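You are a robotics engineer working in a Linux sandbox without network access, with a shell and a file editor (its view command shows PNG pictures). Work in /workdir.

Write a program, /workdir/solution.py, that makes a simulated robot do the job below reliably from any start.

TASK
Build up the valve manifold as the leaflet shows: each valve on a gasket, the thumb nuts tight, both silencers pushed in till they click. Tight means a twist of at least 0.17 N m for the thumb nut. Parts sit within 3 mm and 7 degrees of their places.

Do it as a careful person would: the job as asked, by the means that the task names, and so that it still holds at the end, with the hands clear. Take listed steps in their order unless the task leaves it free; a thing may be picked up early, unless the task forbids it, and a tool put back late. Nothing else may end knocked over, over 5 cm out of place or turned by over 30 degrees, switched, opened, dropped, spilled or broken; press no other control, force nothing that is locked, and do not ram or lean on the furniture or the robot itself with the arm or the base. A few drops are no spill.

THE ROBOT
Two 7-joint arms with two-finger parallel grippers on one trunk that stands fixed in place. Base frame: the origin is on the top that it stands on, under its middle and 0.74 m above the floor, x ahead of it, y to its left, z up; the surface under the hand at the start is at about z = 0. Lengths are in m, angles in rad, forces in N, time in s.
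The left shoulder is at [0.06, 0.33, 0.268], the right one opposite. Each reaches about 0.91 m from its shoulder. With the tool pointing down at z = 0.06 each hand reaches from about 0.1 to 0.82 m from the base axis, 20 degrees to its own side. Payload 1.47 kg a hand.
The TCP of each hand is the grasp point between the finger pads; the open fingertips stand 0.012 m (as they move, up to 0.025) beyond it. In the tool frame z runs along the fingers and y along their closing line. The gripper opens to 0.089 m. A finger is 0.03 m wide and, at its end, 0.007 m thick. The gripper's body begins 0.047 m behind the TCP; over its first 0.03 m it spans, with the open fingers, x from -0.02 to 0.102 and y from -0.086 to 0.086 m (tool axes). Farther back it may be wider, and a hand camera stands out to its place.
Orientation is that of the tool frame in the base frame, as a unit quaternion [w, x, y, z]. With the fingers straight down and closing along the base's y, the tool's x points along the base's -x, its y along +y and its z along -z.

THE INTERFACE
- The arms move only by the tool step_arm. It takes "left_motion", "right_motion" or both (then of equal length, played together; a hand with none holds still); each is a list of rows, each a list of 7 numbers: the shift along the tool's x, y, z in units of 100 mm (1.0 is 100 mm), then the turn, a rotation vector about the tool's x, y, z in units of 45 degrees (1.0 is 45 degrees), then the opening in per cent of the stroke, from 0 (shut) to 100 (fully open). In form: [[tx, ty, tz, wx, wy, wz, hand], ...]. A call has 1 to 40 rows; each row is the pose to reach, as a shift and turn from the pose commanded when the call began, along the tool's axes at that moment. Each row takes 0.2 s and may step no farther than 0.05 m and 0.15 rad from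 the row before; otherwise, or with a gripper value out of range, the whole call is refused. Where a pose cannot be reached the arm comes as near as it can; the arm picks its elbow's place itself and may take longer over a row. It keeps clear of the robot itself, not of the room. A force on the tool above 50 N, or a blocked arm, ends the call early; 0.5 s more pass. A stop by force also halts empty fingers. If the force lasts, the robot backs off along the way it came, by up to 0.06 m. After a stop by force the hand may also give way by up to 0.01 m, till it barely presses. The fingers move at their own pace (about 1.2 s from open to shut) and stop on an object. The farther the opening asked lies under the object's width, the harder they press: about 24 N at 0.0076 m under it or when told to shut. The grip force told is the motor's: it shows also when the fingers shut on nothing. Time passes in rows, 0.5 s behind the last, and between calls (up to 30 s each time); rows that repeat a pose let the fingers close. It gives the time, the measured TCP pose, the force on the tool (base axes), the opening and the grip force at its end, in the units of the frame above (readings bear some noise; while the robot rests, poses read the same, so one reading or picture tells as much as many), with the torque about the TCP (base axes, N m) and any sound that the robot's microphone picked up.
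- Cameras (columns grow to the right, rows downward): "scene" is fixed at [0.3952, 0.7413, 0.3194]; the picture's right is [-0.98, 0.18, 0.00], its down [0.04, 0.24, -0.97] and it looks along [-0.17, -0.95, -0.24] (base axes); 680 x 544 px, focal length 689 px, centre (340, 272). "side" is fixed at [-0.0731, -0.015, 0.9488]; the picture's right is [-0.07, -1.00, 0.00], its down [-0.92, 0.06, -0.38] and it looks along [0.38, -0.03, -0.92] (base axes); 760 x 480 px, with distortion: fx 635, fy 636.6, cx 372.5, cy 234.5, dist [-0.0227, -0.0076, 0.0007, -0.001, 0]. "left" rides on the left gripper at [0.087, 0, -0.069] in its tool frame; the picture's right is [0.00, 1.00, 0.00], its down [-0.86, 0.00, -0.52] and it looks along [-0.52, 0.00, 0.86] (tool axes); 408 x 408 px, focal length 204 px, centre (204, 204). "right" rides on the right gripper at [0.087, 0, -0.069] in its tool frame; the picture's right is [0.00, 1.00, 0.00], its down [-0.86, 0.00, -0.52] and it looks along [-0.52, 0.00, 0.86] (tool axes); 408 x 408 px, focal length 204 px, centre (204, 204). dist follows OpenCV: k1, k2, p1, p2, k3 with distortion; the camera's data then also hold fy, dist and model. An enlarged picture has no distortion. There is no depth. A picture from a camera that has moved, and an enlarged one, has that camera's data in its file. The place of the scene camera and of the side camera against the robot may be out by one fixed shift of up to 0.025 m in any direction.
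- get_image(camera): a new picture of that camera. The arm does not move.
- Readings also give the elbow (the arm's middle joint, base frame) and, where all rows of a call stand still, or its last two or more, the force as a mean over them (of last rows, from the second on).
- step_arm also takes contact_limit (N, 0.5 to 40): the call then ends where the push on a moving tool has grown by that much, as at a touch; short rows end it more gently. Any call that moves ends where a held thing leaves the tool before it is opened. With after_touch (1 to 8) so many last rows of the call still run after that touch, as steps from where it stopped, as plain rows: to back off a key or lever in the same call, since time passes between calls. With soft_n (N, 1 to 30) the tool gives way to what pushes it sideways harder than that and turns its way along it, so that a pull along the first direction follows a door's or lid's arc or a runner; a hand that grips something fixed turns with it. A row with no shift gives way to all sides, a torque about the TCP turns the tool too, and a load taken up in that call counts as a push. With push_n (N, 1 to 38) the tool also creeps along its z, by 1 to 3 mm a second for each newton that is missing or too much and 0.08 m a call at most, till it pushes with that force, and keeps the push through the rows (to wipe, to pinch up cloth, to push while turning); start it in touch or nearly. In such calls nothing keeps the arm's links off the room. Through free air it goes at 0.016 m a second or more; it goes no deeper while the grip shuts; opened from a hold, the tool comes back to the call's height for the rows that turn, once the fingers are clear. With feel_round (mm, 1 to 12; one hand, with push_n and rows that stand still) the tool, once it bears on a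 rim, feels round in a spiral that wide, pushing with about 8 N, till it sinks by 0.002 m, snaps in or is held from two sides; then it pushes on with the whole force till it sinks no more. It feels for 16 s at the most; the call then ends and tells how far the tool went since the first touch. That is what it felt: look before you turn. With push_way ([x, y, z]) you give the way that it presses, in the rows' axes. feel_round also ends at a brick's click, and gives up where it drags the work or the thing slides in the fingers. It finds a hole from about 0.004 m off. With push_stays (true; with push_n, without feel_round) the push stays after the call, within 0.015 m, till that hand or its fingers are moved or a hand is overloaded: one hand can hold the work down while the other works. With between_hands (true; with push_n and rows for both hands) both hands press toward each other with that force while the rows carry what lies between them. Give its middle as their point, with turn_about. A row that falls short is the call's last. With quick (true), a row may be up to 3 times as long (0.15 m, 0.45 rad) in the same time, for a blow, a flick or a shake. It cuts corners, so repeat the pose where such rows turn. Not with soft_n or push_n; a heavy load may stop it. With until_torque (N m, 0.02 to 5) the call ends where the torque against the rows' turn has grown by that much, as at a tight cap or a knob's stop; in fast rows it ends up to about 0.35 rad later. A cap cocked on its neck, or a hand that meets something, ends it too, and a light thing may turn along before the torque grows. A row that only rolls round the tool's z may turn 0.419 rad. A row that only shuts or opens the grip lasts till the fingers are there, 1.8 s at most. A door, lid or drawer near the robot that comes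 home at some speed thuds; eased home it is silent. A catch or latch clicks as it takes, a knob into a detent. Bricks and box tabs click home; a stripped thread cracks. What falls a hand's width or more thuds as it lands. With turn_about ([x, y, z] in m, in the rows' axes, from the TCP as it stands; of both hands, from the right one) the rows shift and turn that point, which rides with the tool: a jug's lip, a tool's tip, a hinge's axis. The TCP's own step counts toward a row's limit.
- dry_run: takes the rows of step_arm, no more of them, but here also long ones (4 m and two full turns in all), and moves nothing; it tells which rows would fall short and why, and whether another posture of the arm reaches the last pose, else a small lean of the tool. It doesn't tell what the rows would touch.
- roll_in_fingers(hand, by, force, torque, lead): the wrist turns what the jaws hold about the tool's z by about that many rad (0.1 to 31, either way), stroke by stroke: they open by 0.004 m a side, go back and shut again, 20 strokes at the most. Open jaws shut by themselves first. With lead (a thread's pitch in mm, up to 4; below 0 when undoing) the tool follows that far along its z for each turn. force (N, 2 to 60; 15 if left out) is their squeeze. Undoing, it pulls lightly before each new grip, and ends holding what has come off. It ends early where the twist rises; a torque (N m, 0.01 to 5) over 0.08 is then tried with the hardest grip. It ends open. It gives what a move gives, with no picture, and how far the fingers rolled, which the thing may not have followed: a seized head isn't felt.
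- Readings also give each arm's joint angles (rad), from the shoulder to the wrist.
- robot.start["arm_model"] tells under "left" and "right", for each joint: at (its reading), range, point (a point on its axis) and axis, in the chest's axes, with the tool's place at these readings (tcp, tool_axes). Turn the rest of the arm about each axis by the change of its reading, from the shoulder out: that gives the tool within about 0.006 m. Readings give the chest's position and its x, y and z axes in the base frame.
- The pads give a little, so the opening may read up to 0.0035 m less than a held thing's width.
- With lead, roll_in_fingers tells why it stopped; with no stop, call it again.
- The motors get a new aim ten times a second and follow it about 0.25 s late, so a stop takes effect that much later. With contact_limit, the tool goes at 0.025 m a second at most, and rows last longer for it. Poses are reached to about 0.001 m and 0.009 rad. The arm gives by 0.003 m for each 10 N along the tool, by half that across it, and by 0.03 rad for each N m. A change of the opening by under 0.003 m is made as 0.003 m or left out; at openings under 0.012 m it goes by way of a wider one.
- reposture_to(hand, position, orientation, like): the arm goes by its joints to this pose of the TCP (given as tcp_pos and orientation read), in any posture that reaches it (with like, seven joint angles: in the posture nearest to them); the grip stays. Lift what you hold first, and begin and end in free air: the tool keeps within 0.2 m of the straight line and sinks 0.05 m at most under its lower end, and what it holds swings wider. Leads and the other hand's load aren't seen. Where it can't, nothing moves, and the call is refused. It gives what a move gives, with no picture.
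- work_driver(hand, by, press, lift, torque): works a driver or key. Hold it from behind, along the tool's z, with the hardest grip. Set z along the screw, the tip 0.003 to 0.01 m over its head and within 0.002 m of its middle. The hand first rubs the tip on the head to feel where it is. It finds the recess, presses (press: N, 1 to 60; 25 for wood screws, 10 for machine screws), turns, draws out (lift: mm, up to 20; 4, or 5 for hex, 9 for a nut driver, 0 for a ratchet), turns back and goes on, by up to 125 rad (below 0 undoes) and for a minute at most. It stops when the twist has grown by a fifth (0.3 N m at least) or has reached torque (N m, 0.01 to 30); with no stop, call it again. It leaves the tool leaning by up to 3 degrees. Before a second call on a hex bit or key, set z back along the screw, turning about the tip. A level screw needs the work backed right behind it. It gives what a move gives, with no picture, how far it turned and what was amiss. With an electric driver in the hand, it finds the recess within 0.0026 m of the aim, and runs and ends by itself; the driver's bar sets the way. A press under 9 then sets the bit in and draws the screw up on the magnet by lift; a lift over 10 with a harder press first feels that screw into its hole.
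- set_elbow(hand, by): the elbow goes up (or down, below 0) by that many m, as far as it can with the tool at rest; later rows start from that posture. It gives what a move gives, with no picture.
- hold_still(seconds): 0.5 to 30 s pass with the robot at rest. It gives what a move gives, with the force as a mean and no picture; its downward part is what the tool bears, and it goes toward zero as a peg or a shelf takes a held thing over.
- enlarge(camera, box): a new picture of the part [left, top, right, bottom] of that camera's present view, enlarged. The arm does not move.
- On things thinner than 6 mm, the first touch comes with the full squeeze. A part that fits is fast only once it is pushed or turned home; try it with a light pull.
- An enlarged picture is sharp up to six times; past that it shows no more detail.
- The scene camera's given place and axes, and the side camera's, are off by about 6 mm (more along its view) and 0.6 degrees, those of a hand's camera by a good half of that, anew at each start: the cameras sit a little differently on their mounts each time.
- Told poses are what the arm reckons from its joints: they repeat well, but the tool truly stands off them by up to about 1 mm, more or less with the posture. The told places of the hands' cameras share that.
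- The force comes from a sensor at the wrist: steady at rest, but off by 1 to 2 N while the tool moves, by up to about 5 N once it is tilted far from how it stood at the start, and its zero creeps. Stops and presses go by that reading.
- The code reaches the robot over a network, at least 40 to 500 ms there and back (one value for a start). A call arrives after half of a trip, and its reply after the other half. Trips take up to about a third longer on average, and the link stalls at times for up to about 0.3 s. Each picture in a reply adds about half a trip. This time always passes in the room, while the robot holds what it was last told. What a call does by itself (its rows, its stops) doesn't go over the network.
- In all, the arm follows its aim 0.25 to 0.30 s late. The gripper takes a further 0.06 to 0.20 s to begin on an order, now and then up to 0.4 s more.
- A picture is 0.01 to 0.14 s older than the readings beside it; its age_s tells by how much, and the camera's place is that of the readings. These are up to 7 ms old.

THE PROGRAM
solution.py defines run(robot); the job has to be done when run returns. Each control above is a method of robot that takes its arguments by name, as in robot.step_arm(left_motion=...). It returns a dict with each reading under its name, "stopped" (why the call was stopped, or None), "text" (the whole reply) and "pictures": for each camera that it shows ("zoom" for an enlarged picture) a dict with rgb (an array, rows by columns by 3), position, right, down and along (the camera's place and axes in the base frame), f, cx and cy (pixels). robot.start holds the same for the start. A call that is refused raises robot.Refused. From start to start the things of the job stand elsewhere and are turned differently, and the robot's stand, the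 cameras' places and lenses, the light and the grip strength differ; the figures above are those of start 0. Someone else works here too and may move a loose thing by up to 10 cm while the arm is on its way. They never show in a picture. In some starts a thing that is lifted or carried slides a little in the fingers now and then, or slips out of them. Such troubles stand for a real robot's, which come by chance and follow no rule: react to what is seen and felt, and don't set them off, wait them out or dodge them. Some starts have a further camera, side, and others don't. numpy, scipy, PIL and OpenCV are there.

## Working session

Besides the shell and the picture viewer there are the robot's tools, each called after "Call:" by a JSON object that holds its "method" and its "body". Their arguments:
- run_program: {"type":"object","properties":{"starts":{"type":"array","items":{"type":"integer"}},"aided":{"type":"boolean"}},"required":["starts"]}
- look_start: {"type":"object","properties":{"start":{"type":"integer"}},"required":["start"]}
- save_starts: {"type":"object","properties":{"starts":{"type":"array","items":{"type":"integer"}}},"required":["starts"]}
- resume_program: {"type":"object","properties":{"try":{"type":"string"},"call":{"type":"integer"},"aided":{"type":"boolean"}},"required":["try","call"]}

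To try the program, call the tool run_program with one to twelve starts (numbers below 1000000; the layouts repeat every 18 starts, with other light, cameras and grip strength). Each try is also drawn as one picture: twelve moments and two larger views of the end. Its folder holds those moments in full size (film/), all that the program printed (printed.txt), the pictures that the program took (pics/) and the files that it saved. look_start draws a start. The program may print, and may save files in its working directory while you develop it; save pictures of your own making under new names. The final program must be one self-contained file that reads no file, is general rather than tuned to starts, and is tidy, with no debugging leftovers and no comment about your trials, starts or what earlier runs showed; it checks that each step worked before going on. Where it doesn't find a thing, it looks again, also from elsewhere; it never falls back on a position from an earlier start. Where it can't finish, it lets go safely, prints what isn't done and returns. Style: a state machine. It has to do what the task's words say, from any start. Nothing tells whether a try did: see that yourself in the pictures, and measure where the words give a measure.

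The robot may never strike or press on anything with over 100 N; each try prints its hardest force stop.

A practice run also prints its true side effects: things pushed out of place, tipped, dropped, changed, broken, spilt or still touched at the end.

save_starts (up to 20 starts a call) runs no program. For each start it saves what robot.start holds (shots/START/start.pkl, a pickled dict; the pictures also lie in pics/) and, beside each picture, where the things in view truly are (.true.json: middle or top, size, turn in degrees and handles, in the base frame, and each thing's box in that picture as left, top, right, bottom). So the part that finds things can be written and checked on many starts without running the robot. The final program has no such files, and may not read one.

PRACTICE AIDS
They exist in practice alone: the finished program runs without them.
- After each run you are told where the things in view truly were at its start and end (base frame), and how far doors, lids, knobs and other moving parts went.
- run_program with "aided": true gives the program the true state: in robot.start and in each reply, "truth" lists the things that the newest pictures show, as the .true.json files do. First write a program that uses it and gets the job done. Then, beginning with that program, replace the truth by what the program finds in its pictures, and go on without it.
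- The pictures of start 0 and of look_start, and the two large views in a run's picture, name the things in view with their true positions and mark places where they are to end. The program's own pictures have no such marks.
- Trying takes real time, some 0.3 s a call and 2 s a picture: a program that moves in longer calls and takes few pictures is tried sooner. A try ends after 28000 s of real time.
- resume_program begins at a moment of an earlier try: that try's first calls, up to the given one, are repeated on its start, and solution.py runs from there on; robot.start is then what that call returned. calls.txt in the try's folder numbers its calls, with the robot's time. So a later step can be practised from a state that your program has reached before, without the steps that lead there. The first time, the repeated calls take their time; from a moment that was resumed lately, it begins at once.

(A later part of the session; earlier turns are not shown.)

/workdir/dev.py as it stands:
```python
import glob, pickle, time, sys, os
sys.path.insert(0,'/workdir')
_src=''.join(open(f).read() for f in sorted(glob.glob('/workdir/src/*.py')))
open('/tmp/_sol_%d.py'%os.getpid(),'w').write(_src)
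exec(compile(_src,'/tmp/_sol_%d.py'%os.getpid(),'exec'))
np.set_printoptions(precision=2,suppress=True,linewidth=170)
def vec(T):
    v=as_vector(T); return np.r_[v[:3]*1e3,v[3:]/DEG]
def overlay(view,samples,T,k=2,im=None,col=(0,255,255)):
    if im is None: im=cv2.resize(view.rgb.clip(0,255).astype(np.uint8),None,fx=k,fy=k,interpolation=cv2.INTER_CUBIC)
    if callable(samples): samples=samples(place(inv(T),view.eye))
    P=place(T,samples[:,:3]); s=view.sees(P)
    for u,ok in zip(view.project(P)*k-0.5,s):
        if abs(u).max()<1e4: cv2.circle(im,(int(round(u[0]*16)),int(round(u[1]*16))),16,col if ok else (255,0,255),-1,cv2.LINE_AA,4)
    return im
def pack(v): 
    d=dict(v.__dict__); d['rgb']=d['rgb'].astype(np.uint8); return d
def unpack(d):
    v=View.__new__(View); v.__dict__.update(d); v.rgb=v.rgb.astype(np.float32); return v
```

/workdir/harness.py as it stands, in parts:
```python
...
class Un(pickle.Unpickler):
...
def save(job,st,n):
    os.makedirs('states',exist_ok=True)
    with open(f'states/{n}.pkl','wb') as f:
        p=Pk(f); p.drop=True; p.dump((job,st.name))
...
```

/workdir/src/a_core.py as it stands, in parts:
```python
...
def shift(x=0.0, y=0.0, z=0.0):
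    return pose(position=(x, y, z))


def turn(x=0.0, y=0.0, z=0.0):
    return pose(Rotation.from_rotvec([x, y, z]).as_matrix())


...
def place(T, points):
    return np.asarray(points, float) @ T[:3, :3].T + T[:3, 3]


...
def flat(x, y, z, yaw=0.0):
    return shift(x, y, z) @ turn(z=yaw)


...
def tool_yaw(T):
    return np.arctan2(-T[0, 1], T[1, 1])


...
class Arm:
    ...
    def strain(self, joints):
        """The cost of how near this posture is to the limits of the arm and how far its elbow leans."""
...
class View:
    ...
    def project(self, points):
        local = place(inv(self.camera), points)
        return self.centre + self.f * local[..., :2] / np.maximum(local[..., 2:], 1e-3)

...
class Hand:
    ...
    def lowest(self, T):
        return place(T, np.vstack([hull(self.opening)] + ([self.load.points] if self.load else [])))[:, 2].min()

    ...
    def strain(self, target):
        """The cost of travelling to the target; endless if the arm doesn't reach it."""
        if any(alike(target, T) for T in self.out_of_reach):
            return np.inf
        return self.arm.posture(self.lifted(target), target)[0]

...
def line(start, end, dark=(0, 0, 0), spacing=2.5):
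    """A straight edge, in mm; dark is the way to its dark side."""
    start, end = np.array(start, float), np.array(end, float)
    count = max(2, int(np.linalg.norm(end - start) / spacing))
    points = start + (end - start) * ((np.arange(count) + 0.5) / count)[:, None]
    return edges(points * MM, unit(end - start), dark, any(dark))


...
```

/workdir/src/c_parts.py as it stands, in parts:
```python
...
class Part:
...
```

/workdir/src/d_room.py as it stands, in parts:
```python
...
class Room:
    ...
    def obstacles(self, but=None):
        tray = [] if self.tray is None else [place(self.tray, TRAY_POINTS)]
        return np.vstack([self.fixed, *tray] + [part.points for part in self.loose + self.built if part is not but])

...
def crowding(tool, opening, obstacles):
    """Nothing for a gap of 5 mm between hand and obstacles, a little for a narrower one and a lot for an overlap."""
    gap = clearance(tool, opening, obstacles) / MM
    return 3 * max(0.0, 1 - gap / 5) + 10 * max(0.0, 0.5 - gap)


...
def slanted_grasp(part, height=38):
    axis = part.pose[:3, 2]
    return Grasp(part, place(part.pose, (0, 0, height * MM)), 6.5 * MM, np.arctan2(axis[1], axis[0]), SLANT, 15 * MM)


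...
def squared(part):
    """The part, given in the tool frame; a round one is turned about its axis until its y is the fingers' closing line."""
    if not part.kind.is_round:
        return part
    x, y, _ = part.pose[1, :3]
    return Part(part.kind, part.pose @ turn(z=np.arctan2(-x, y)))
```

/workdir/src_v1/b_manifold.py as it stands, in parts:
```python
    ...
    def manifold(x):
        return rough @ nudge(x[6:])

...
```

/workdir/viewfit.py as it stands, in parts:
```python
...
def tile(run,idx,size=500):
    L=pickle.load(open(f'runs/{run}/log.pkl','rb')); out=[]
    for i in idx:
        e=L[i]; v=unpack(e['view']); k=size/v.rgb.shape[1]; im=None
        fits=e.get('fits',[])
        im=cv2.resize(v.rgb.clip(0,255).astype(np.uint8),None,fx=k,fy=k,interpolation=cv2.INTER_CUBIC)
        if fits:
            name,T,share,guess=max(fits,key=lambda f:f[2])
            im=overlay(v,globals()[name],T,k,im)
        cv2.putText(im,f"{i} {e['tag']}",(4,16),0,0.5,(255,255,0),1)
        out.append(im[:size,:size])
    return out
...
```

```bash
cd /workdir; grep -n "^PICK\|^SET_AS" runs/025_start21/o.txt | tail -4; cat > ld.py <<'E'
import io,contextlib,os
os.makedirs('/tmp/h',exist_ok=True); _c=os.getcwd(); os.chdir('/tmp/h')
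exec(open('/workdir/harness.py').read()); os.chdir(_c)
def load(run,n): return Un(open(f'/workdir/runs/{run}/states/{n}.pkl','rb')).load()[0]
E
cat > t_sl.py <<'E'
exec(open('ld.py').read())
import glob
run=sys.argv[1]
n=max(int(os.path.basename(f)[:-4]) for f in glob.glob(f'runs/{run}/states/*.pkl'))
job=load(run,n); h=job.right; h.load=None; room=job.room; room.loose=[]; obs=room.obstacles(); h.out_of_reach=[]
print(vec(room.tray))
h.opening=0.024
for x,y in((-30,-50),(-30,0),(-30,50),(10,-50),(10,0),(10,50)):
    row=[]
    for yaw in range(-120,135,15):
        part=Part(LYING_SILENCER,room.tray@flat(x*MM,y*MM,0.013,yaw*DEG)@LYING_SILENCER.rest@shift(z=-0.026))
        g=slanted_grasp(part); row.append(f'{yaw}:{crowding(g.tool,g.opening,obs):.0f}/{h.strain(g.tool):.1f}')
    print(x,y,*row)
E
python3 t_sl.py 025_start21; python3 t_sl.py 025_start20
```

```text
292:PICK #762 1078s silencer in the left exhaust
295:SET_ASIDE #771 1092s silencer in the left exhaust
305:PICK #797 1129s silencer in the left exhaust
308:SET_ASIDE #806 1142s silencer in the left exhaust
[ 253.53 -248.41    0.      0.      0.     -1.  ]
-30 -50 -120:625/inf -105:613/2.8 -90:641/1.6 -75:621/1.5 -60:638/1.6 -45:559/1.7 -30:373/1.8 -15:104/2.0 0:122/inf 15:214/inf 30:148/2.3 45:0/1.8 60:0/1.4 75:0/1.3 90:0/1.3 105:29/1.5 120:257/1.8
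-30 0 -120:438/inf -105:515/inf -90:531/2.3 -75:516/1.3 -60:453/1.3 -45:296/1.3 -30:74/1.3 -15:2/1.3 0:253/1.7 15:245/3.4 30:144/2.4 45:0/2.2 60:1/1.5 75:43/1.3 90:40/1.2 105:2/1.2 120:475/1.3
-30 50 -120:654/inf -105:339/inf -90:228/inf -75:228/1.3 -60:189/1.0 -45:34/1.0 -30:0/1.1 -15:253/1.2 0:260/1.3 15:253/1.5 30:142/2.2 45:133/2.5 60:211/1.7 75:337/1.3 90:344/1.2 105:223/1.1 120:497/1.0
10 -50 -120:600/inf -105:624/1.5 -90:634/1.2 -75:622/1.2 -60:630/1.2 -45:596/1.4 -30:402/1.7 -15:123/1.8 0:129/2.3 15:505/2.5 30:402/1.7 45:179/1.3 60:56/1.2 75:67/1.2 90:68/1.1 105:31/1.1 120:62/1.2
10 0 -120:414/inf -105:501/inf -90:534/1.1 -75:520/1.0 -60:444/0.9 -45:324/1.0 -30:103/1.3 -15:162/1.4 0:538/1.5 15:511/2.2 30:397/2.3 45:186/1.5 60:4/1.3 75:66/1.2 90:46/1.0 105:61/0.9 120:240/1.0
10 50 -120:287/inf -105:232/inf -90:233/1.6 -75:248/0.9 -60:181/0.8 -45:47/0.8 -30:130/0.9 -15:477/1.1 0:544/1.3 15:518/1.5 30:393/2.3 45:185/1.8 60:208/1.4 75:230/1.3 90:344/1.0 105:353/0.8 120:216/0.7
[ 303.7  -201.94    0.      0.      0.      0.03]
-30 -50 -120:639/inf -105:615/2.5 -90:613/1.0 -75:640/0.9 -60:628/0.9 -45:570/1.0 -30:376/1.2 -15:116/1.4 0:141/1.5 15:216/2.3 30:126/2.0 45:0/1.4 60:0/1.3 75:0/1.1 90:0/0.9 105:0/0.9 120:200/0.9
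-30 0 -120:452/inf -105:532/inf -90:548/1.1 -75:518/0.8 -60:441/0.7 -45:292/0.7 -30:69/0.9 -15:8/1.2 0:246/1.3 15:240/1.6 30:129/2.4 45:1/1.6 60:195/1.3 75:210/1.2 90:222/0.9 105:34/0.7 120:169/0.7
-30 50 -120:406/inf -105:261/inf -90:244/1.7 -75:248/0.7 -60:176/0.6 -45:18/0.6 -30:0/0.6 -15:245/0.8 0:246/1.1 15:242/1.4 30:199/1.6 45:171/1.9 60:220/1.4 75:302/1.3 90:315/0.8 105:224/0.6 120:196/0.6
10 -50 -120:647/inf -105:637/0.9 -90:614/0.7 -75:629/0.6 -60:644/0.6 -45:578/0.7 -30:384/1.0 -15:115/1.5 0:141/1.4 15:506/2.2 30:375/1.6 45:154/1.4 60:56/1.1 75:67/0.8 90:68/0.6 105:31/0.6 120:2/0.7
10 0 -120:460/inf -105:515/1.9 -90:548/0.7 -75:535/0.6 -60:458/0.5 -45:313/0.6 -30:81/0.7 -15:165/1.0 0:536/1.4 15:508/1.5 30:367/2.0 45:147/1.4 60:4/1.3 75:224/0.9 90:222/0.6 105:240/0.5 120:22/0.5
10 50 -120:195/inf -105:244/2.6 -90:244/0.7 -75:248/0.5 -60:195/0.5 -45:49/0.5 -30:126/0.5 -15:498/0.7 0:536/1.1 15:509/1.4 30:370/1.7 45:150/1.5 60:223/1.4 75:259/0.9 90:315/0.6 105:332/0.5 120:200/0.5
```

```bash
cd /workdir; cat > t_sl.py <<'E'
exec(open('ld.py').read())
import glob
run=sys.argv[1]
n=max(int(os.path.basename(f)[:-4]) for f in glob.glob(f'runs/{run}/states/*.pkl'))
job=load(run,n); h=job.right; h.load=None; room=job.room; room.loose=[]; room.built=[p for p in room.built if p.kind is not STANDING_SILENCER]; obs=room.obstacles(); h.out_of_reach=[]
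h.opening=0.024
for sl in (45,35):
  dev.SLANT=sl*DEG
  print('slant',sl)
  for x,y in((-30,-50),(-30,0),(-30,50),(10,-50),(10,0),(10,50),(45,-60),(45,0),(45,60)):
    row=[]
    for yaw in range(-180,180,15):
        part=Part(LYING_SILENCER,room.tray@flat(x*MM,y*MM,0.013,yaw*DEG)@LYING_SILENCER.rest@shift(z=-0.026))
        g=slanted_grasp(part); c=crowding(g.tool,g.opening,obs)+h.strain(g.tool)
        if c<12: row.append(f'{yaw}:{c:.0f}')
    print(' ',x,y,*row)
  held=inv(squared(Part(LYING_SILENCER,inv(g.tool)@part.pose)).pose)
  for y in EXHAUSTS:
    row=[]
    for yaw in ALL_YAWS:
        T=h.manifold@shift(0,y*MM,-STEM_LENGTH)@turn(z=yaw)@held
        c=crowding(T,0.024,obs)+h.strain(T)
        if c<12: row.append(f'{tool_yaw(T)/DEG:.0f}:{c:.0f}')
    print('  insert',y,'lowest',round(h.lowest(T),3),*row)
E
python3 t_sl.py 025_start21; python3 t_sl.py 025_start29
```

```text
slant 45
  -30 -50 60:1 75:1 90:1 105:1
  -30 0 -30:1 -15:1 0:2 60:2 75:1 90:1 105:1
  -30 50 -75:2 -60:1 -45:1 -30:1 -15:1 0:1 15:2
  10 -50 45:4 120:5
  10 0 -30:3 45:2 60:2 75:9 105:4
  10 50 -45:3 -30:4 45:4
  45 -60 105:2
  45 0 -30:6 105:2
  45 60 60:4
  insert 104 lowest 0.017 -150:3 -135:1 -120:1 -105:1 -90:1 -15:1
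  insert -104 lowest 0.017 135:2 150:2
slant 35
  -30 -50 -15:2 45:2 60:1 75:1 90:1 105:3
  -30 0 -75:3 -60:1 -45:0 -30:1 -15:1 0:2 60:1 75:1 90:1 105:1
  -30 50 -60:1 -45:0 -30:0 -15:1 0:1 15:2 75:1 90:1 105:0
  10 -50 45:3
  10 0 -75:3 -60:0 -45:0 -30:2 45:2 60:1 75:2 105:4 120:1
  10 50 -45:2 -30:3 60:2 75:2 90:1 105:0 120:5
  45 -60 105:1 120:6
  45 0 -105:3 -15:2 0:3 105:1 120:4
  45 60 -105:5 -15:2 0:2 15:3 45:4 60:3 75:3 90:1 105:1 120:2 135:3 150:4
  insert 104 lowest -0.004 -15:2
  insert -104 lowest -0.003
slant 45
  -30 -50 0:3 15:1 30:1 45:0 60:0 75:0 90:1
  -30 0 -15:3 0:2 15:1 30:1 45:1 60:1 75:0 90:1
  -30 50 -120:1 -105:0 -90:1 -75:1 -60:1 -45:1 -30:2 15:2 30:1 45:1
  10 -50 45:3
  10 0 45:1 60:1 75:9 105:5
  10 50 -135:4 -120:3 -45:3 -30:5 45:3
  45 -60 105:2
  45 0 -30:8 105:2
  45 60 -105:2 60:5
  insert 104 lowest 0.017 -150:3 -135:1 -120:2 -105:2 -90:1 -75:2 -60:2 -45:1
  insert -104 lowest 0.017 75:4 135:2 150:3
slant 35
  -30 -50 0:1 15:1 30:0 45:0 60:0 75:1 90:2
  -30 0 -135:3 -120:1 -105:1 -90:0 -75:2 -60:1 -45:2 15:1 30:1 45:0 60:0 75:0 90:1
  -30 50 -120:3 -105:1 -90:0 -75:0 -60:1 -45:1 -30:2 30:1 45:1 60:0 75:1 90:1 105:2
  10 -50 30:3 45:2
  10 0 -135:1 -120:1 -105:4 -75:2 -60:1 -45:1 -30:3 30:2 45:0 60:0 75:2 105:5
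  10 50 -135:5 -120:4 -45:2 -30:4 45:3 60:1 75:2 90:1 105:1 120:3
  45 -60 0:3 15:2 105:1 120:6
  45 0 -120:4 -105:1 -15:4 0:3 15:3 105:1 120:5
  45 60 -120:4 -105:1 -15:3 0:4 15:3 30:3 45:3 60:3 75:3 90:1 105:1 120:3
  insert 104 lowest -0.004 -120:2 -105:2 -90:2 -75:2 -60:2 -45:2
  insert -104 lowest -0.004
```

```bash
cd /workdir; cat > t_mf.py <<'E'
exec(open('ld.py').read())
from PIL import Image
run='025_start28'
L=pickle.load(open(f'runs/{run}/log.pkl','rb'))
n=max(int(os.path.basename(f)[:-4]) for f in glob.glob(f'runs/{run}/states/*.pkl')); job=load(run,n); h=job.right
ims=[]
idx=[0]+[i for i,e in enumerate(L) if e['tag']=='FIND' and e['hand']=='right' and abs(e['view']['tool'][1,3]-0.06)<0.15 and e['view']['tool'][2,3]>0.15][-1:]
print(idx)
for i in idx:
    v=unpack(L[i]['view']); v.camera=v.told@h.correction
    k=5; xs=np.arange(70,-75,-1/k); ys=np.arange(145,-145,-1/k)
    G=np.stack(np.meshgrid(xs,ys,indexing='ij'),-1); P3=np.concatenate([G,np.zeros_like(G[...,:1])],-1)*MM
    im=v.at(v.project(place(h.manifold,P3))).clip(0,255).astype(np.uint8).copy()
    for x in range(-60,70,20): cv2.putText(im,str(x),(0,(70-x)*k),0,0.4,(255,0,0)); cv2.line(im,(25,(70-x)*k),(50,(70-x)*k),(255,0,0))
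    for y in range(-140,150,20): cv2.putText(im,str(y),((145-y)*k,30),0,0.4,(255,0,0)); cv2.line(im,((145-y)*k,0),((145-y)*k,18),(255,0,0))
    ims.append(im)
Image.fromarray(np.vstack(ims)).save('v/mf.png')
E
python3 t_mf.py
```

```text
[0, 98]
```

View /workdir/v/mf.png

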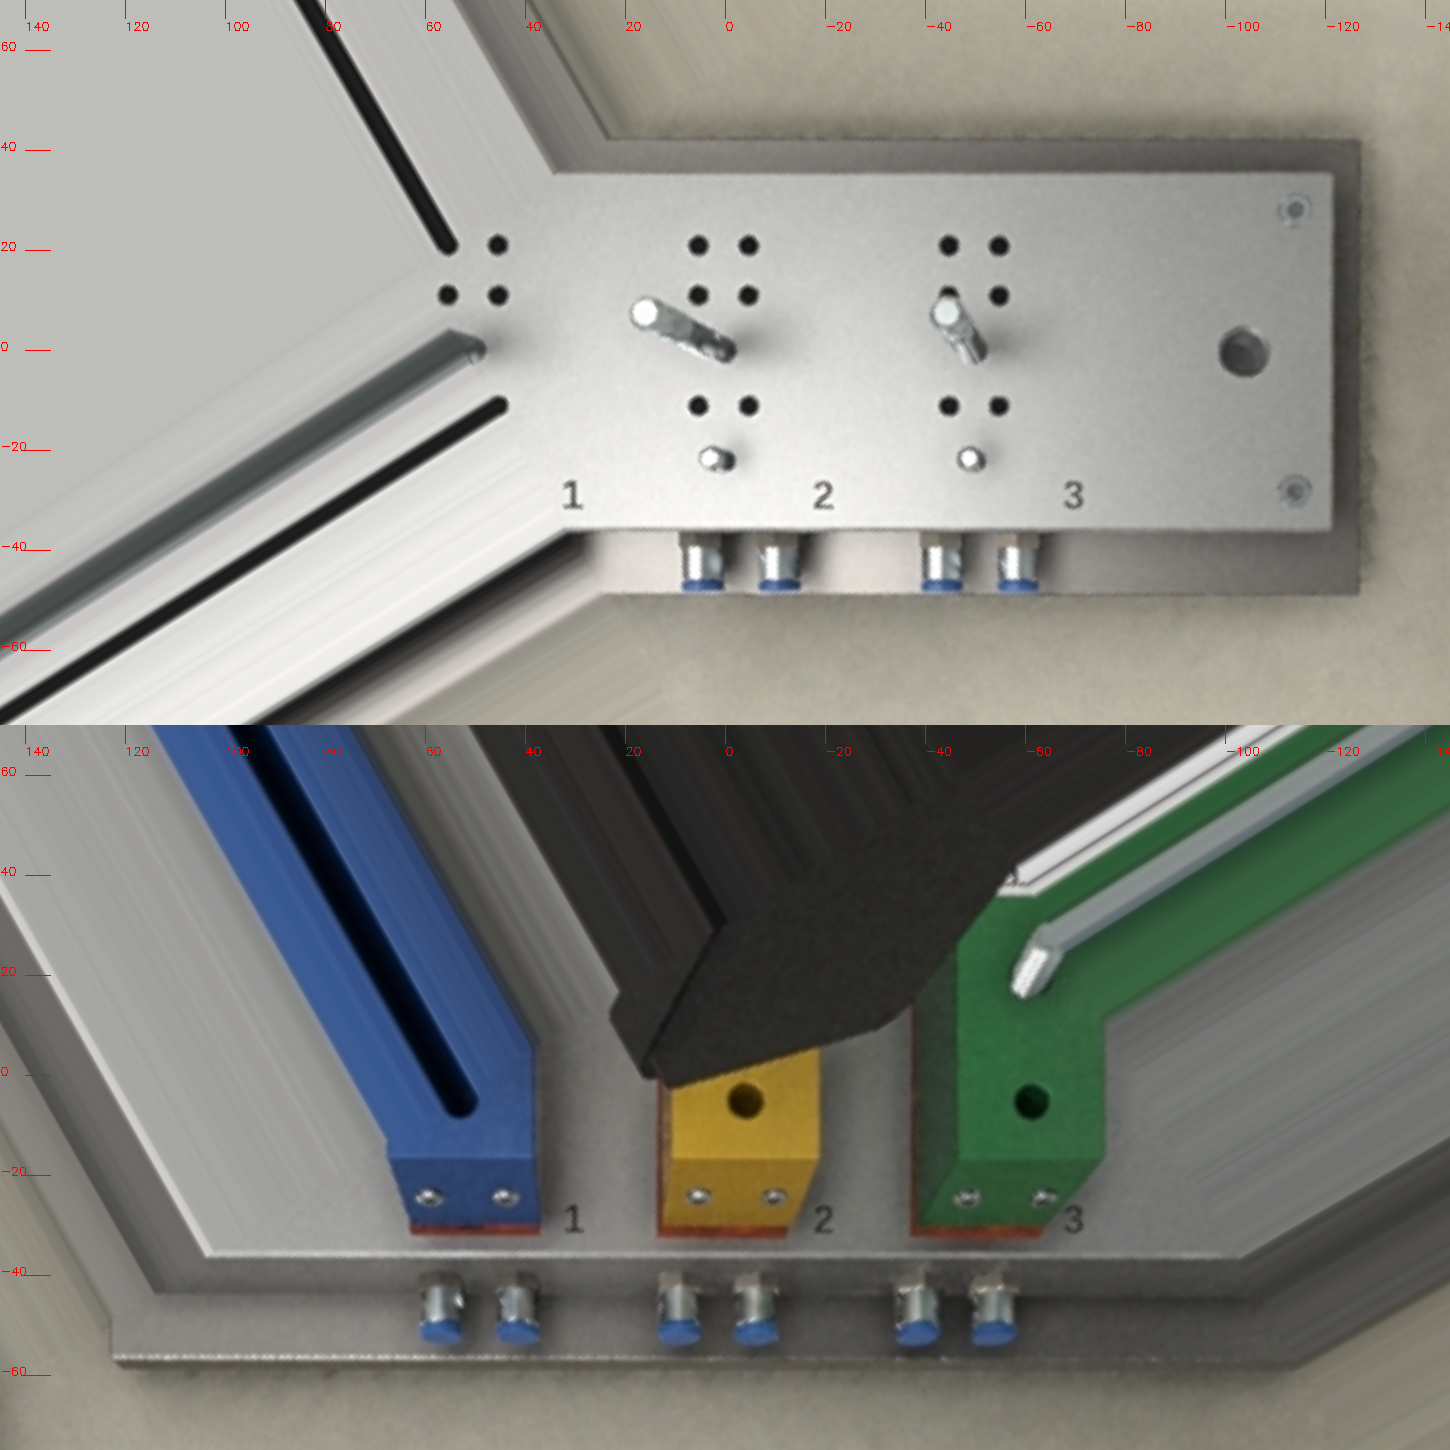

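```bash
cd /workdir && wc -l src/*.py && cat src/a_core.py
```

```text
  532 src/a_core.py
   79 src/b_manifold.py
  263 src/c_parts.py
  114 src/d_room.py
  418 src/e_job.py
 1406 total
"""Builds the valve manifold: gaskets, valves, thumb nuts, silencers.

Each hand calibrates its camera on the port pattern of the manifold. Parts are
found by colour and shape, measured by fitting edge models to enlarged
pictures (where they lie, in the fingers and in place), and seated by feel.
"""
import itertools
from dataclasses import dataclass, field
from enum import Enum, auto
from typing import Callable

import cv2
import numpy as np
from scipy.optimize import least_squares
from scipy.spatial.transform import Rotation

MM = 1e-3
DEG = np.pi / 180


class Trouble(Exception):
    """A step did not work out."""


# ------------------------------------------------------------------ poses (4 x 4)

def pose(rotation=np.eye(3), position=(0, 0, 0)):
    T = np.eye(4)
    T[:3, :3], T[:3, 3] = rotation, position
    return T


def shift(x=0.0, y=0.0, z=0.0):
    return pose(position=(x, y, z))


def turn(x=0.0, y=0.0, z=0.0):
    return pose(Rotation.from_rotvec([x, y, z]).as_matrix())


def nudge(v):
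    """The pose of a shift v[:3] and a rotation vector v[3:]."""
    return pose(Rotation.from_rotvec(v[3:6]).as_matrix(), v[:3])


def as_vector(T):
    return np.r_[T[:3, 3], Rotation.from_matrix(T[:3, :3]).as_rotvec()]


def inv(T):
    return pose(T[:3, :3].T, -T[:3, :3].T @ T[:3, 3])


def place(T, points):
    return np.asarray(points, float) @ T[:3, :3].T + T[:3, 3]


def heading(T):
    return np.arctan2(T[1, 0], T[0, 0])


def lean(T):
    """The angle between the pose's z axis and the vertical."""
    return np.arccos(np.clip(T[2, 2], -1, 1))


def wrap(angle):
    return (angle + np.pi) % (2 * np.pi) - np.pi


def unit(v):
    return v / (np.linalg.norm(v, axis=-1, keepdims=True) + 1e-12)


def flat(x, y, z, yaw=0.0):
    return shift(x, y, z) @ turn(z=yaw)


def alike(A, B):
    way = as_vector(inv(A) @ B)
    return np.linalg.norm(way[:3]) < 8 * MM and np.linalg.norm(way[3:]) < 0.4


def raised(T, by):
    return shift(z=by) @ T


DOWN = turn(y=np.pi)


def tool_pose(position, yaw=0.0, tilt=0.0):
    """Fingers down, looking along yaw; a tilt above 0 brings the camera over the fingers."""
    return flat(*position, yaw) @ DOWN @ turn(y=tilt)


# ------------------------------------------------------------------ the gripper

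STROKE = 0.0889
FINGER_HALF_WIDTH = 15 * MM
LENS_F, LENS_SIZE = 204.3, 408
CLEAR_HEIGHT = 0.1  # above all that stands on the manifold and in the trays
ELBOW_ROOM = 0.45   # farther out to its side, an elbow may meet the wall
PARKING, HUB = (0.32, 0.44, 0.28), (0.33, 0.12, 0.2)  # y toward the hand's own side
MOST_COST = 60
LENS_MOUNT = pose(np.array([[0, -0.855, -0.5186], [1, 0, 0], [0, -0.5186, 0.855]]), (0.087, 0, -0.07))


def tool_yaw(T):
    return np.arctan2(-T[0, 1], T[1, 1])


def looking_at(point, distance, yaw, tilt):
    """The tool pose whose camera looks straight at the point."""
    T = tool_pose((0, 0, 0), yaw, tilt)
    return shift(*(point - place(T @ LENS_MOUNT, (0, 0, distance)))) @ T


def fingertip(opening):
    """How far the fingertips stand beyond the TCP; they swing on 55 mm links."""
    return np.sqrt(0.055 ** 2 - (0.0355 - (STROKE - opening) / 2) ** 2) - 0.030


def gripper_boxes(opening):
    """Body and fingers as (low corner, high corner) in the tool frame."""
    inner, tip, half = opening / 2, fingertip(opening), FINGER_HALF_WIDTH
    boxes = [((-0.02, -0.086, -0.2), (0.045, 0.086, -0.047))]
    for side in (-1, 1):
        for thick, low, high in ((0.008, tip - 0.008, tip), (0.012, tip - 0.04, tip - 0.008), (0.04, -0.05, tip - 0.04)):
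            y = sorted((side * inner, side * (inner + thick)))
            boxes.append(((-half, y[0], low), (half, y[1], high)))
    return boxes


CAMERA_AND_WRIST = [((0, -0.04, -0.15), (0.11, 0.04, -0.043)), ((-0.06, -0.06, -0.32), (0.06, 0.06, -0.1))]


def hull(opening):
    """The corners of everything that moves with the tool."""
    return np.array([corner for box in gripper_boxes(opening) + CAMERA_AND_WRIST for corner in itertools.product(*zip(*box))])


def clearance(tool, opening, obstacles):
    """How near the hand comes to the obstacles (points) in this pose; all but the fingers count as 4 mm thicker."""
    local = place(inv(tool), obstacles)
    local = local[np.all((local > (-0.08, -0.11, -0.34)) & (local < (0.13, 0.11, 0.045)), 1)]
    gaps = []
    for low, high in gripper_boxes(opening) + CAMERA_AND_WRIST:
        beyond = np.maximum(low - local, local - high)
        gap = np.linalg.norm(np.maximum(beyond, 0), axis=1) + np.minimum(beyond.max(1), 0)
        gaps.append(gap.min(initial=1) - (4 * MM if high[2] < -0.03 else 0))
    return min(gaps)


# ------------------------------------------------------------------ the arm

class Arm:
    """The joints of one arm. Along straight lines its elbow wanders, so long moves go to a posture worked out here."""

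    def __init__(self, model, chest, side):
        self.chest, self.side, self.zero = chest, side, np.array(model["at"])
        self.points, self.axes = np.array(model["point"]), unit(np.array(model["axis"]))
        self.low, self.high = np.array(model["range"]).T
        self.tool = pose(np.array(model["tool_axes"]).T, model["tcp"])

    def forward(self, joints):
        """The tool's pose, and a point and the axis of each joint."""
        T, points, axes = self.chest, [], []
        turns = Rotation.from_rotvec(self.axes * (joints - self.zero)[:, None]).as_matrix()
        for point, axis, rotation in zip(self.points, self.axes, turns):
            points.append(place(T, point))
            axes.append(T[:3, :3] @ axis)
            T = T @ pose(rotation, point - rotation @ point)
        return T @ self.tool, np.array(points), np.array(axes)

    def solve(self, target, joints):
        """From these joints on, those that reach the pose with the third one kept as it is; or None."""
        ease = np.array([1, 1, 0, 1, 1, 1, 3])
        for _ in range(30):
            T, points, axes = self.forward(joints)
            error = np.r_[target[:3, 3] - T[:3, 3], 0.25 * as_vector(target @ inv(T))[3:]]
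            if np.linalg.norm(error) < 0.5 * MM:
                return joints
            slopes = np.c_[np.cross(axes, T[:3, 3] - points), 0.25 * axes] * ease[:, None]
            joints = joints + ease * (slopes @ np.linalg.solve(slopes.T @ slopes + (1e-5 + 0.5 * error @ error) * np.eye(6), error))
        return None

    def elbow_out(self, joints):
        return self.side * self.forward(joints)[1][3, 1]

    def strain(self, joints):
        """The cost of how near this posture is to the limits of the arm and how far its elbow leans."""
        if joints is None:
            return np.inf
        shoulder, elbow, wrist = self.forward(joints)[1][[1, 3, 5]]
        aside = abs(unit(np.cross(wrist - shoulder, (0, 0, 1))) @ (elbow - shoulder))
        margins = np.r_[np.minimum(joints - self.low, self.high - joints), joints[1] + 1.3, joints[3] - 0.4, 3.11 - joints[3],
                        3 * (ELBOW_ROOM - self.side * elbow[1]), 3 * (0.22 - aside)]
        if margins.min() < 0.03:
            return np.inf
        return 30 * np.sum(np.maximum(0.25 - margins, 0) ** 2) + aside / 0.1 + abs(joints[6]) / 6

    def posture(self, first, then):
        """The easiest posture in the first pose from which the arm can go straight on to the other, as (strain, joints)."""
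        x, y, _ = first[:3, 3] - place(self.chest, self.points[0])
        best = np.inf, None
        for swivel in (0, 0.5, -0.5, 1, -1, 1.5, -1.5):
            if abs(swivel) >= best[0]:
                break
            joints = self.solve(first, np.array([-self.side * np.arctan2(y, x) - swivel, -0.2, swivel, 2.3, 0, 1.2, 0]))
            if joints is not None:
                joints[6] = wrap(joints[6])
                strain = abs(swivel) / 2 + max(self.strain(joints), self.strain(self.solve(then, joints)))
                best = min(best, (strain, joints), key=lambda pair: pair[0])
        return best


# ------------------------------------------------------------------ pictures

class View:
    """One picture of a hand camera, with the corrected place of that camera."""

    def __init__(self, picture, correction, tool, opening):
        self.rgb = picture["rgb"].astype(np.float32)
        self.f, self.centre = picture["f"], np.array([picture["cx"], picture["cy"]])
        axes = Rotation.from_matrix(np.stack([picture["right"], picture["down"], picture["along"]], 1))
        self.told = pose(axes.as_matrix(), picture["position"])
        self.camera = self.told @ correction
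        self.tool = tool
        self.screens = [(tool, box) for box in gripper_boxes(opening)]

    @property
    def eye(self):
        return self.camera[:3, 3]

    def depth(self, points):
        return (np.asarray(points) - self.eye) @ self.camera[:3, 2]

    def project(self, points):
        local = place(inv(self.camera), points)
        return self.centre + self.f * local[..., :2] / np.maximum(local[..., 2:], 1e-3)

    def on_level(self, pixels, z):
        """Where the rays of these pixels meet the level z."""
        xy = (np.asarray(pixels, float) - self.centre) / self.f
        rays = np.concatenate([xy, np.ones_like(xy[..., :1])], -1) @ self.camera[:3, :3].T
        return self.eye + rays * (z - self.eye[2]) / np.minimum(rays[..., 2:], -0.05)

    def sees(self, points, margin=0.5 * MM):
        """Which points are in the picture and not behind the gripper or another screen."""
        points = np.asarray(points, float)
        pixels = self.project(points)
        seen = np.all((pixels > 2) & (pixels < np.array(self.rgb.shape[1::-1]) - 2), -1) & (self.depth(points) > 0.01)
        for frame, (low, high) in self.screens:
            eye = place(inv(frame), self.eye)
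            ray = place(inv(frame), points) - eye + 1e-12
            a, b = (np.array(low) - margin - eye) / ray, (np.array(high) + margin - eye) / ray
            enter, leave = np.minimum(a, b).max(-1), np.maximum(a, b).min(-1)
            seen &= ~((enter < leave) & (enter < 1) & (leave > 0))
        return seen

    def at(self, pixels, image=None):
        """The values of the picture, or of an image of its size, at these pixels."""
        image = self.rgb if image is None else image
        grid = (np.asarray(pixels) - 0.5).astype(np.float32)
        rows = grid.reshape(-1, grid.shape[-2], 2)
        values = cv2.remap(image, rows[..., 0], rows[..., 1], cv2.INTER_LINEAR, borderMode=cv2.BORDER_REPLICATE)
        return values.reshape(grid.shape[:-1] + image.shape[2:])


class Hand:
    """One arm with its gripper and camera. Moves are given as poses in the base frame."""

    def __init__(self, robot, name, readings):
        self.robot, self.name, self.readings = robot, name, readings
        self.side = 1 if name == "left" else -1
        chest = pose(np.transpose(readings["chest axes"]), readings["chest position"])
        self.arm = Arm(readings["arm_model"][name], chest, self.side)
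        self.tall_things = ROBOT_POINTS
        self.out_of_reach = []        # poses that the arm turned out not to reach
        self.correction = np.eye(4)   # of the camera's told place
        self.manifold = None          # as this hand's camera and joints measure it
        self.load = None              # the part in the fingers, with its pose in the tool frame
        self.opening = self.width
        self.aim, self.samples = self.tcp, 1

    def reading(self, what):
        return self.readings[f"{self.name}_{what}"]

    @property
    def tcp(self):
        w, x, y, z = self.reading("orientation")
        return pose(Rotation.from_quat([x, y, z, w]).as_matrix(), self.reading("tcp_pos"))

    @property
    def width(self):
        return self.reading("grip_width")

    @property
    def joints(self):
        return np.array(self.reading("joint angles"))

    def call(self, control, **arguments):
        try:
            reply = getattr(self.robot, control)(**arguments)
        except self.robot.Refused as refusal:
            raise Trouble(f"{control} was refused: {refusal}") from None
        self.readings.update({key: value for key, value in reply.items() if key != "pictures"})
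        return reply

    def resync(self):
        """After a call that moves the commanded pose by itself, it is taken from the readings."""
        self.aim, self.samples = self.tcp, 1

    def rows_to(self, targets, step, spin):
        """Rows along straight lines through the targets, as poses."""
        poses, last = [], self.aim
        for target in targets:
            way = as_vector(inv(last) @ target)
            count = int(max(np.linalg.norm(way[:3]) / step, np.linalg.norm(way[3:]) / spin) + 0.999)
            poses += [last @ nudge(way * (i + 1) / count) for i in range(count)]
            last = target
        return poses or [last]

    def row(self, target):
        way = as_vector(inv(self.aim) @ target)
        return [*(way[:3] * 10), *(way[3:] / (np.pi / 4)), float(np.clip(100 * self.opening / STROKE, 0, 100))]

    def play(self, poses, **options):
        """Plays the poses as rows. Gives the reply of the last call made."""
        for first in range(0, len(poses), 40):
            part = poses[first:first + 40]
            reply = self.call("step_arm", **{f"{self.name}_motion": [self.row(T) for T in part]}, **options)
            if reply["stopped"] or "push_n" in options or "soft_n" in options:
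                self.resync()
                break
            self.aim = part[-1]
        return reply

    def go(self, *targets, step=0.04, spin=0.14, settle=2):
        """Moves through free air."""
        poses = self.rows_to(targets, step, spin)
        reply = self.play(poses + poses[-1:] * settle)
        if reply["stopped"]:
            raise Trouble(f"the {self.name} hand was stopped: {reply['stopped']}")
        error = as_vector(inv(self.aim) @ self.tcp)
        if np.linalg.norm(error[:3]) > 6 * MM or np.linalg.norm(error[3:]) > 3 * DEG:
            self.resync()
            raise Trouble(f"the {self.name} hand fell short of its pose")
        if settle:  # The joints stop in small steps around the commanded pose, so the readings' mean tells it.
            self.samples = min(self.samples + 1, 6)
            self.aim = self.aim @ nudge(error / self.samples)

    def lowest(self, T):
        return place(T, np.vstack([hull(self.opening)] + ([self.load.points] if self.load else [])))[:, 2].min()

    def lifted(self, T, more=0.0):
        """The pose, raised until the hand and its load are clear of all parts."""
        return raised(T, max(0.0, CLEAR_HEIGHT + more - self.lowest(T)))

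    def strain(self, target):
        """The cost of travelling to the target; endless if the arm doesn't reach it."""
        if any(alike(target, T) for T in self.out_of_reach):
            return np.inf
        return self.arm.posture(self.lifted(target), target)[0]

    def swings_clear(self, start, end):
        """Whether the way through the joints from one posture to the other keeps hand and elbow off the room."""
        for joints in np.linspace(start, end, 15)[1:-1]:
            T = self.arm.forward(joints)[0]
            if (self.lowest(T) < CLEAR_HEIGHT - 10 * MM or clearance(T, self.opening, self.tall_things) < 0
                    or self.arm.elbow_out(joints) > max(ELBOW_ROOM + 0.02, self.arm.elbow_out(start))):
                return False
        return True

    def swing_over(self, target):
        """Goes up, and through the joints to above the target. Tells whether it found a way."""
        for more in np.arange(0, 0.2, 0.025):
            start, end = self.lifted(self.aim, more), self.lifted(target, more)
            first, last = self.arm.solve(start, self.joints), self.arm.posture(end, target)[1]
            if first is not None and last is not None and self.swings_clear(first, last):
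                break
        else:
            return False
        self.go(start, settle=0)
        qx, qy, qz, qw = Rotation.from_matrix(end[:3, :3]).as_quat()
        try:
            reply = self.call("reposture_to", hand=self.name, position=list(end[:3, 3]), orientation=[qw, qx, qy, qz], like=list(last))
        except Trouble:
            return False
        self.resync()
        if reply["stopped"]:
            raise Trouble(f"the {self.name} hand was stopped: {reply['stopped']}")
        return True

    def travel(self, target, above=0.0, settle=2):
        """Goes across all parts and comes down to above the target. Tells whether the arm reaches the target."""
        hub = tool_pose(np.multiply(HUB, (1, self.side, 1)), self.side * np.pi)
        if self.strain(target) < np.inf and (self.swing_over(target) or self.swing_over(hub) and self.swing_over(target)):
            if "fall short" not in self.call("dry_run", **{f"{self.name}_motion": [self.row(target)]})["text"]:
                self.go(raised(target, above), settle=settle)
                return True
        self.out_of_reach.append(target)
        return False

    def reach(self, options, above=0.0, settle=2):
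        """Travels to the easiest of the options, which are (cost, target, ...), and gives it without its cost."""
        options = sorted(options, key=lambda option: option[0])
        while True:
            least, best = MOST_COST, None
            for option in itertools.takewhile(lambda option: option[0] < least, options):
                total = option[0] + self.strain(option[1])
                if total < least:
                    least, best = total, option
            if best is None:
                raise Trouble(f"the {self.name} arm reaches none of the poses that would do")
            if self.travel(best[1], above, settle):
                return best[1:]

    def park(self):
        self.out_of_reach.clear()
        self.reach([(0, tool_pose(np.multiply(PARKING, (1, self.side, 1)), self.side * yaw * DEG)) for yaw in (90, 45, 135)], settle=0)

    def feel(self, target, force, step=2 * MM):
        """Moves toward the target until the push has grown by force. Tells whether it touched."""
        return bool(self.play(self.rows_to([target], step, 0.05), contact_limit=force)["stopped"])

    def grip(self, opening):
        self.opening = opening
        self.play([self.aim])

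    def look(self, point=None, radius=None):
        """A picture of the hand's camera, enlarged to a ball around the point if one is given."""
        if point is None:
            picture = self.call("get_image", camera=self.name)["pictures"][self.name]
        else:
            x, y, z = place(inv(self.tcp @ LENS_MOUNT @ self.correction), point)
            z = max(z, 0.02)
            half = int(np.clip(LENS_F * radius * np.hypot(z, np.hypot(x, y)) / z ** 2, LENS_SIZE / 12, LENS_SIZE / 2))
            u, v = (int(np.clip(LENS_SIZE / 2 + LENS_F * c / z, half, LENS_SIZE - half)) for c in (x, y))
            picture = self.call("enlarge", camera=self.name, box=[u - half, v - half, u + half, v + half])["pictures"]["zoom"]
        return View(picture, self.correction, self.tcp, self.width)


# ------------------------------------------------------------------ edge models

def edges(points, along, across, sign):
    """Edge samples as rows: point, direction of the edge, way to its dark side, 1 if that side is known."""
    points = np.asarray(points, float)
    return np.c_[points, np.broadcast_to(along, points.shape), np.broadcast_to(across, points.shape), np.full(len(points), sign)]


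def ring(x, y, z, radius, dark=None, count=16, arc=(0, 2 * np.pi)):
    """A level circle, in mm; dark is "in", "out" or None."""
    a = arc[0] + (np.arange(count) + 0.5) / count * (arc[1] - arc[0])
    out = np.c_[np.cos(a), np.sin(a), np.zeros(count)]
    return edges((np.array([x, y, z]) + radius * out) * MM, np.cross([0, 0, 1], out), -out if dark == "in" else out, dark is not None)


def line(start, end, dark=(0, 0, 0), spacing=2.5):
    """A straight edge, in mm; dark is the way to its dark side."""
    start, end = np.array(start, float), np.array(end, float)
    count = max(2, int(np.linalg.norm(end - start) / spacing))
    points = start + (end - start) * ((np.arange(count) + 0.5) / count)[:, None]
    return edges(points * MM, unit(end - start), dark, any(dark))


def frame(x0, x1, y, z, dark=1):
    """A level rectangle, in mm, dark outside (1), inside (-1) or either (0)."""
    return np.vstack([line((x0, -y, z), (x1, -y, z), (0, -dark, 0)), line((x0, y, z), (x1, y, z), (0, dark, 0)),
                      line((x0, -y, z), (x0, y, z), (-dark, 0, 0)), line((x1, -y, z), (x1, y, z), (dark, 0, 0))])


def find_edges(view, channel, samples, T, reach):
    """Seeks each visible sample's edge across its image. Gives samples, normals, pixels found and contrasts."""
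    samples = samples[view.sees(place(T, samples[:, :3]))]
    if not len(samples):
        return samples, np.zeros((0, 2)), np.zeros((0, 2)), np.zeros(0)
    points = place(T, samples[:, :3])
    pixels = view.project(points)
    along = unit(view.project(points + 1e-4 * samples[:, 3:6] @ T[:3, :3].T) - pixels)
    across = view.project(points + 1e-4 * samples[:, 6:9] @ T[:3, :3].T) - pixels
    normals = along[:, ::-1] * [1, -1]
    normals *= np.where(np.sum(normals * across, 1) < 0, -1, 1)[:, None]
    span = max(reach * view.f / np.median(view.depth(points)), 2.5)
    offsets = np.linspace(-span, span, 25)
    gap = max(1.0, span / 12)
    smooth = cv2.GaussianBlur(view.rgb, (0, 0), 0.8 * gap)
    probes = pixels[:, None] + offsets[:, None] * normals[:, None]
    drop = sum(view.at(probes - gap * normals[:, None] + k * along[:, None], smooth)
               - view.at(probes + gap * normals[:, None] + k * along[:, None], smooth) for k in (-1.5, 0, 1.5)) / 3
    strength = np.where(samples[:, 9:] > 0, drop @ channel, np.linalg.norm(drop, axis=2) / np.sqrt(3))
    peak = (strength[:, 1:-1] >= strength[:, :-2]) & (strength[:, 1:-1] > strength[:, 2:])
    best = 1 + np.argmax(np.where(peak, strength[:, 1:-1], 0) * (1 - 0.6 * (offsets[1:-1] / span) ** 2), 1)
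    rows = np.arange(len(best))
    before, top, after = (strength[rows, best + k] for k in (-1, 0, 1))
    fine = np.clip(0.5 * (before - after) / np.minimum(before - 2 * top + after, -1e-6), -0.5, 0.5)
    found = pixels + (offsets[best] + fine * (offsets[1] - offsets[0]))[:, None] * normals
    return samples, normals, found, np.where(peak[rows, best - 1], top, 0)


def fit_edges(views, model, channel, guess, slack, reaches=(3, 2, 1, 0.6), faint=3.0):
    """Moves the guessed pose until the model's edges lie on those in the views.

    model gives the edge samples for an eye in the part's frame. slack is how far the guess may be
    out, along (mm) and about (degrees) the part's axes. Gives the pose and the share of edges found.
    """
    slack = np.array(slack) * np.repeat([MM, DEG], 3) + 1e-7
    v = np.zeros(6)

    def misses(v, matches):
        T = guess @ nudge(v)
        return np.concatenate([np.sum((view.project(place(T, s[:, :3])) - found) * normals, 1)
                               * view.depth(place(T, s[:, :3])) / view.f for view, (s, normals, found, _) in matches])

    for reach in reaches:
        T = guess @ nudge(v)
        matches = [(view, find_edges(view, channel, model(place(inv(T), view.eye)), T, reach * MM)) for view in views]
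        contrast = np.concatenate([match[3] for _, match in matches])
        if np.sum(contrast > faint) < 10:
            return T, 0.0
        trust = np.clip(contrast / faint - 0.7, 0, 1)
        for width in np.array([0.6, 0.3, 0.2, 0.2]) * reach * MM:
            miss = misses(v, matches)
            slopes = np.stack([(misses(v + 1e-5 * e, matches) - miss) / 1e-5 for e in np.eye(6)], 1)
            weights = trust / (1 + (miss / width) ** 2) ** 2 / (2 * width) ** 2
            v = v - np.linalg.solve(slopes.T @ (weights[:, None] * slopes) + np.diag(slack ** -2),
                                    slopes.T @ (weights * miss) + v / slack ** 2)
    pixel = np.concatenate([view.depth(place(T, match[0][:, :3])) / view.f for view, match in matches])
    return guess @ nudge(v), float(np.mean((contrast > faint) & (np.abs(misses(v, matches)) < 0.3 * MM + 0.5 * pixel)))


GREY = np.full(3, 1 / 3)
```

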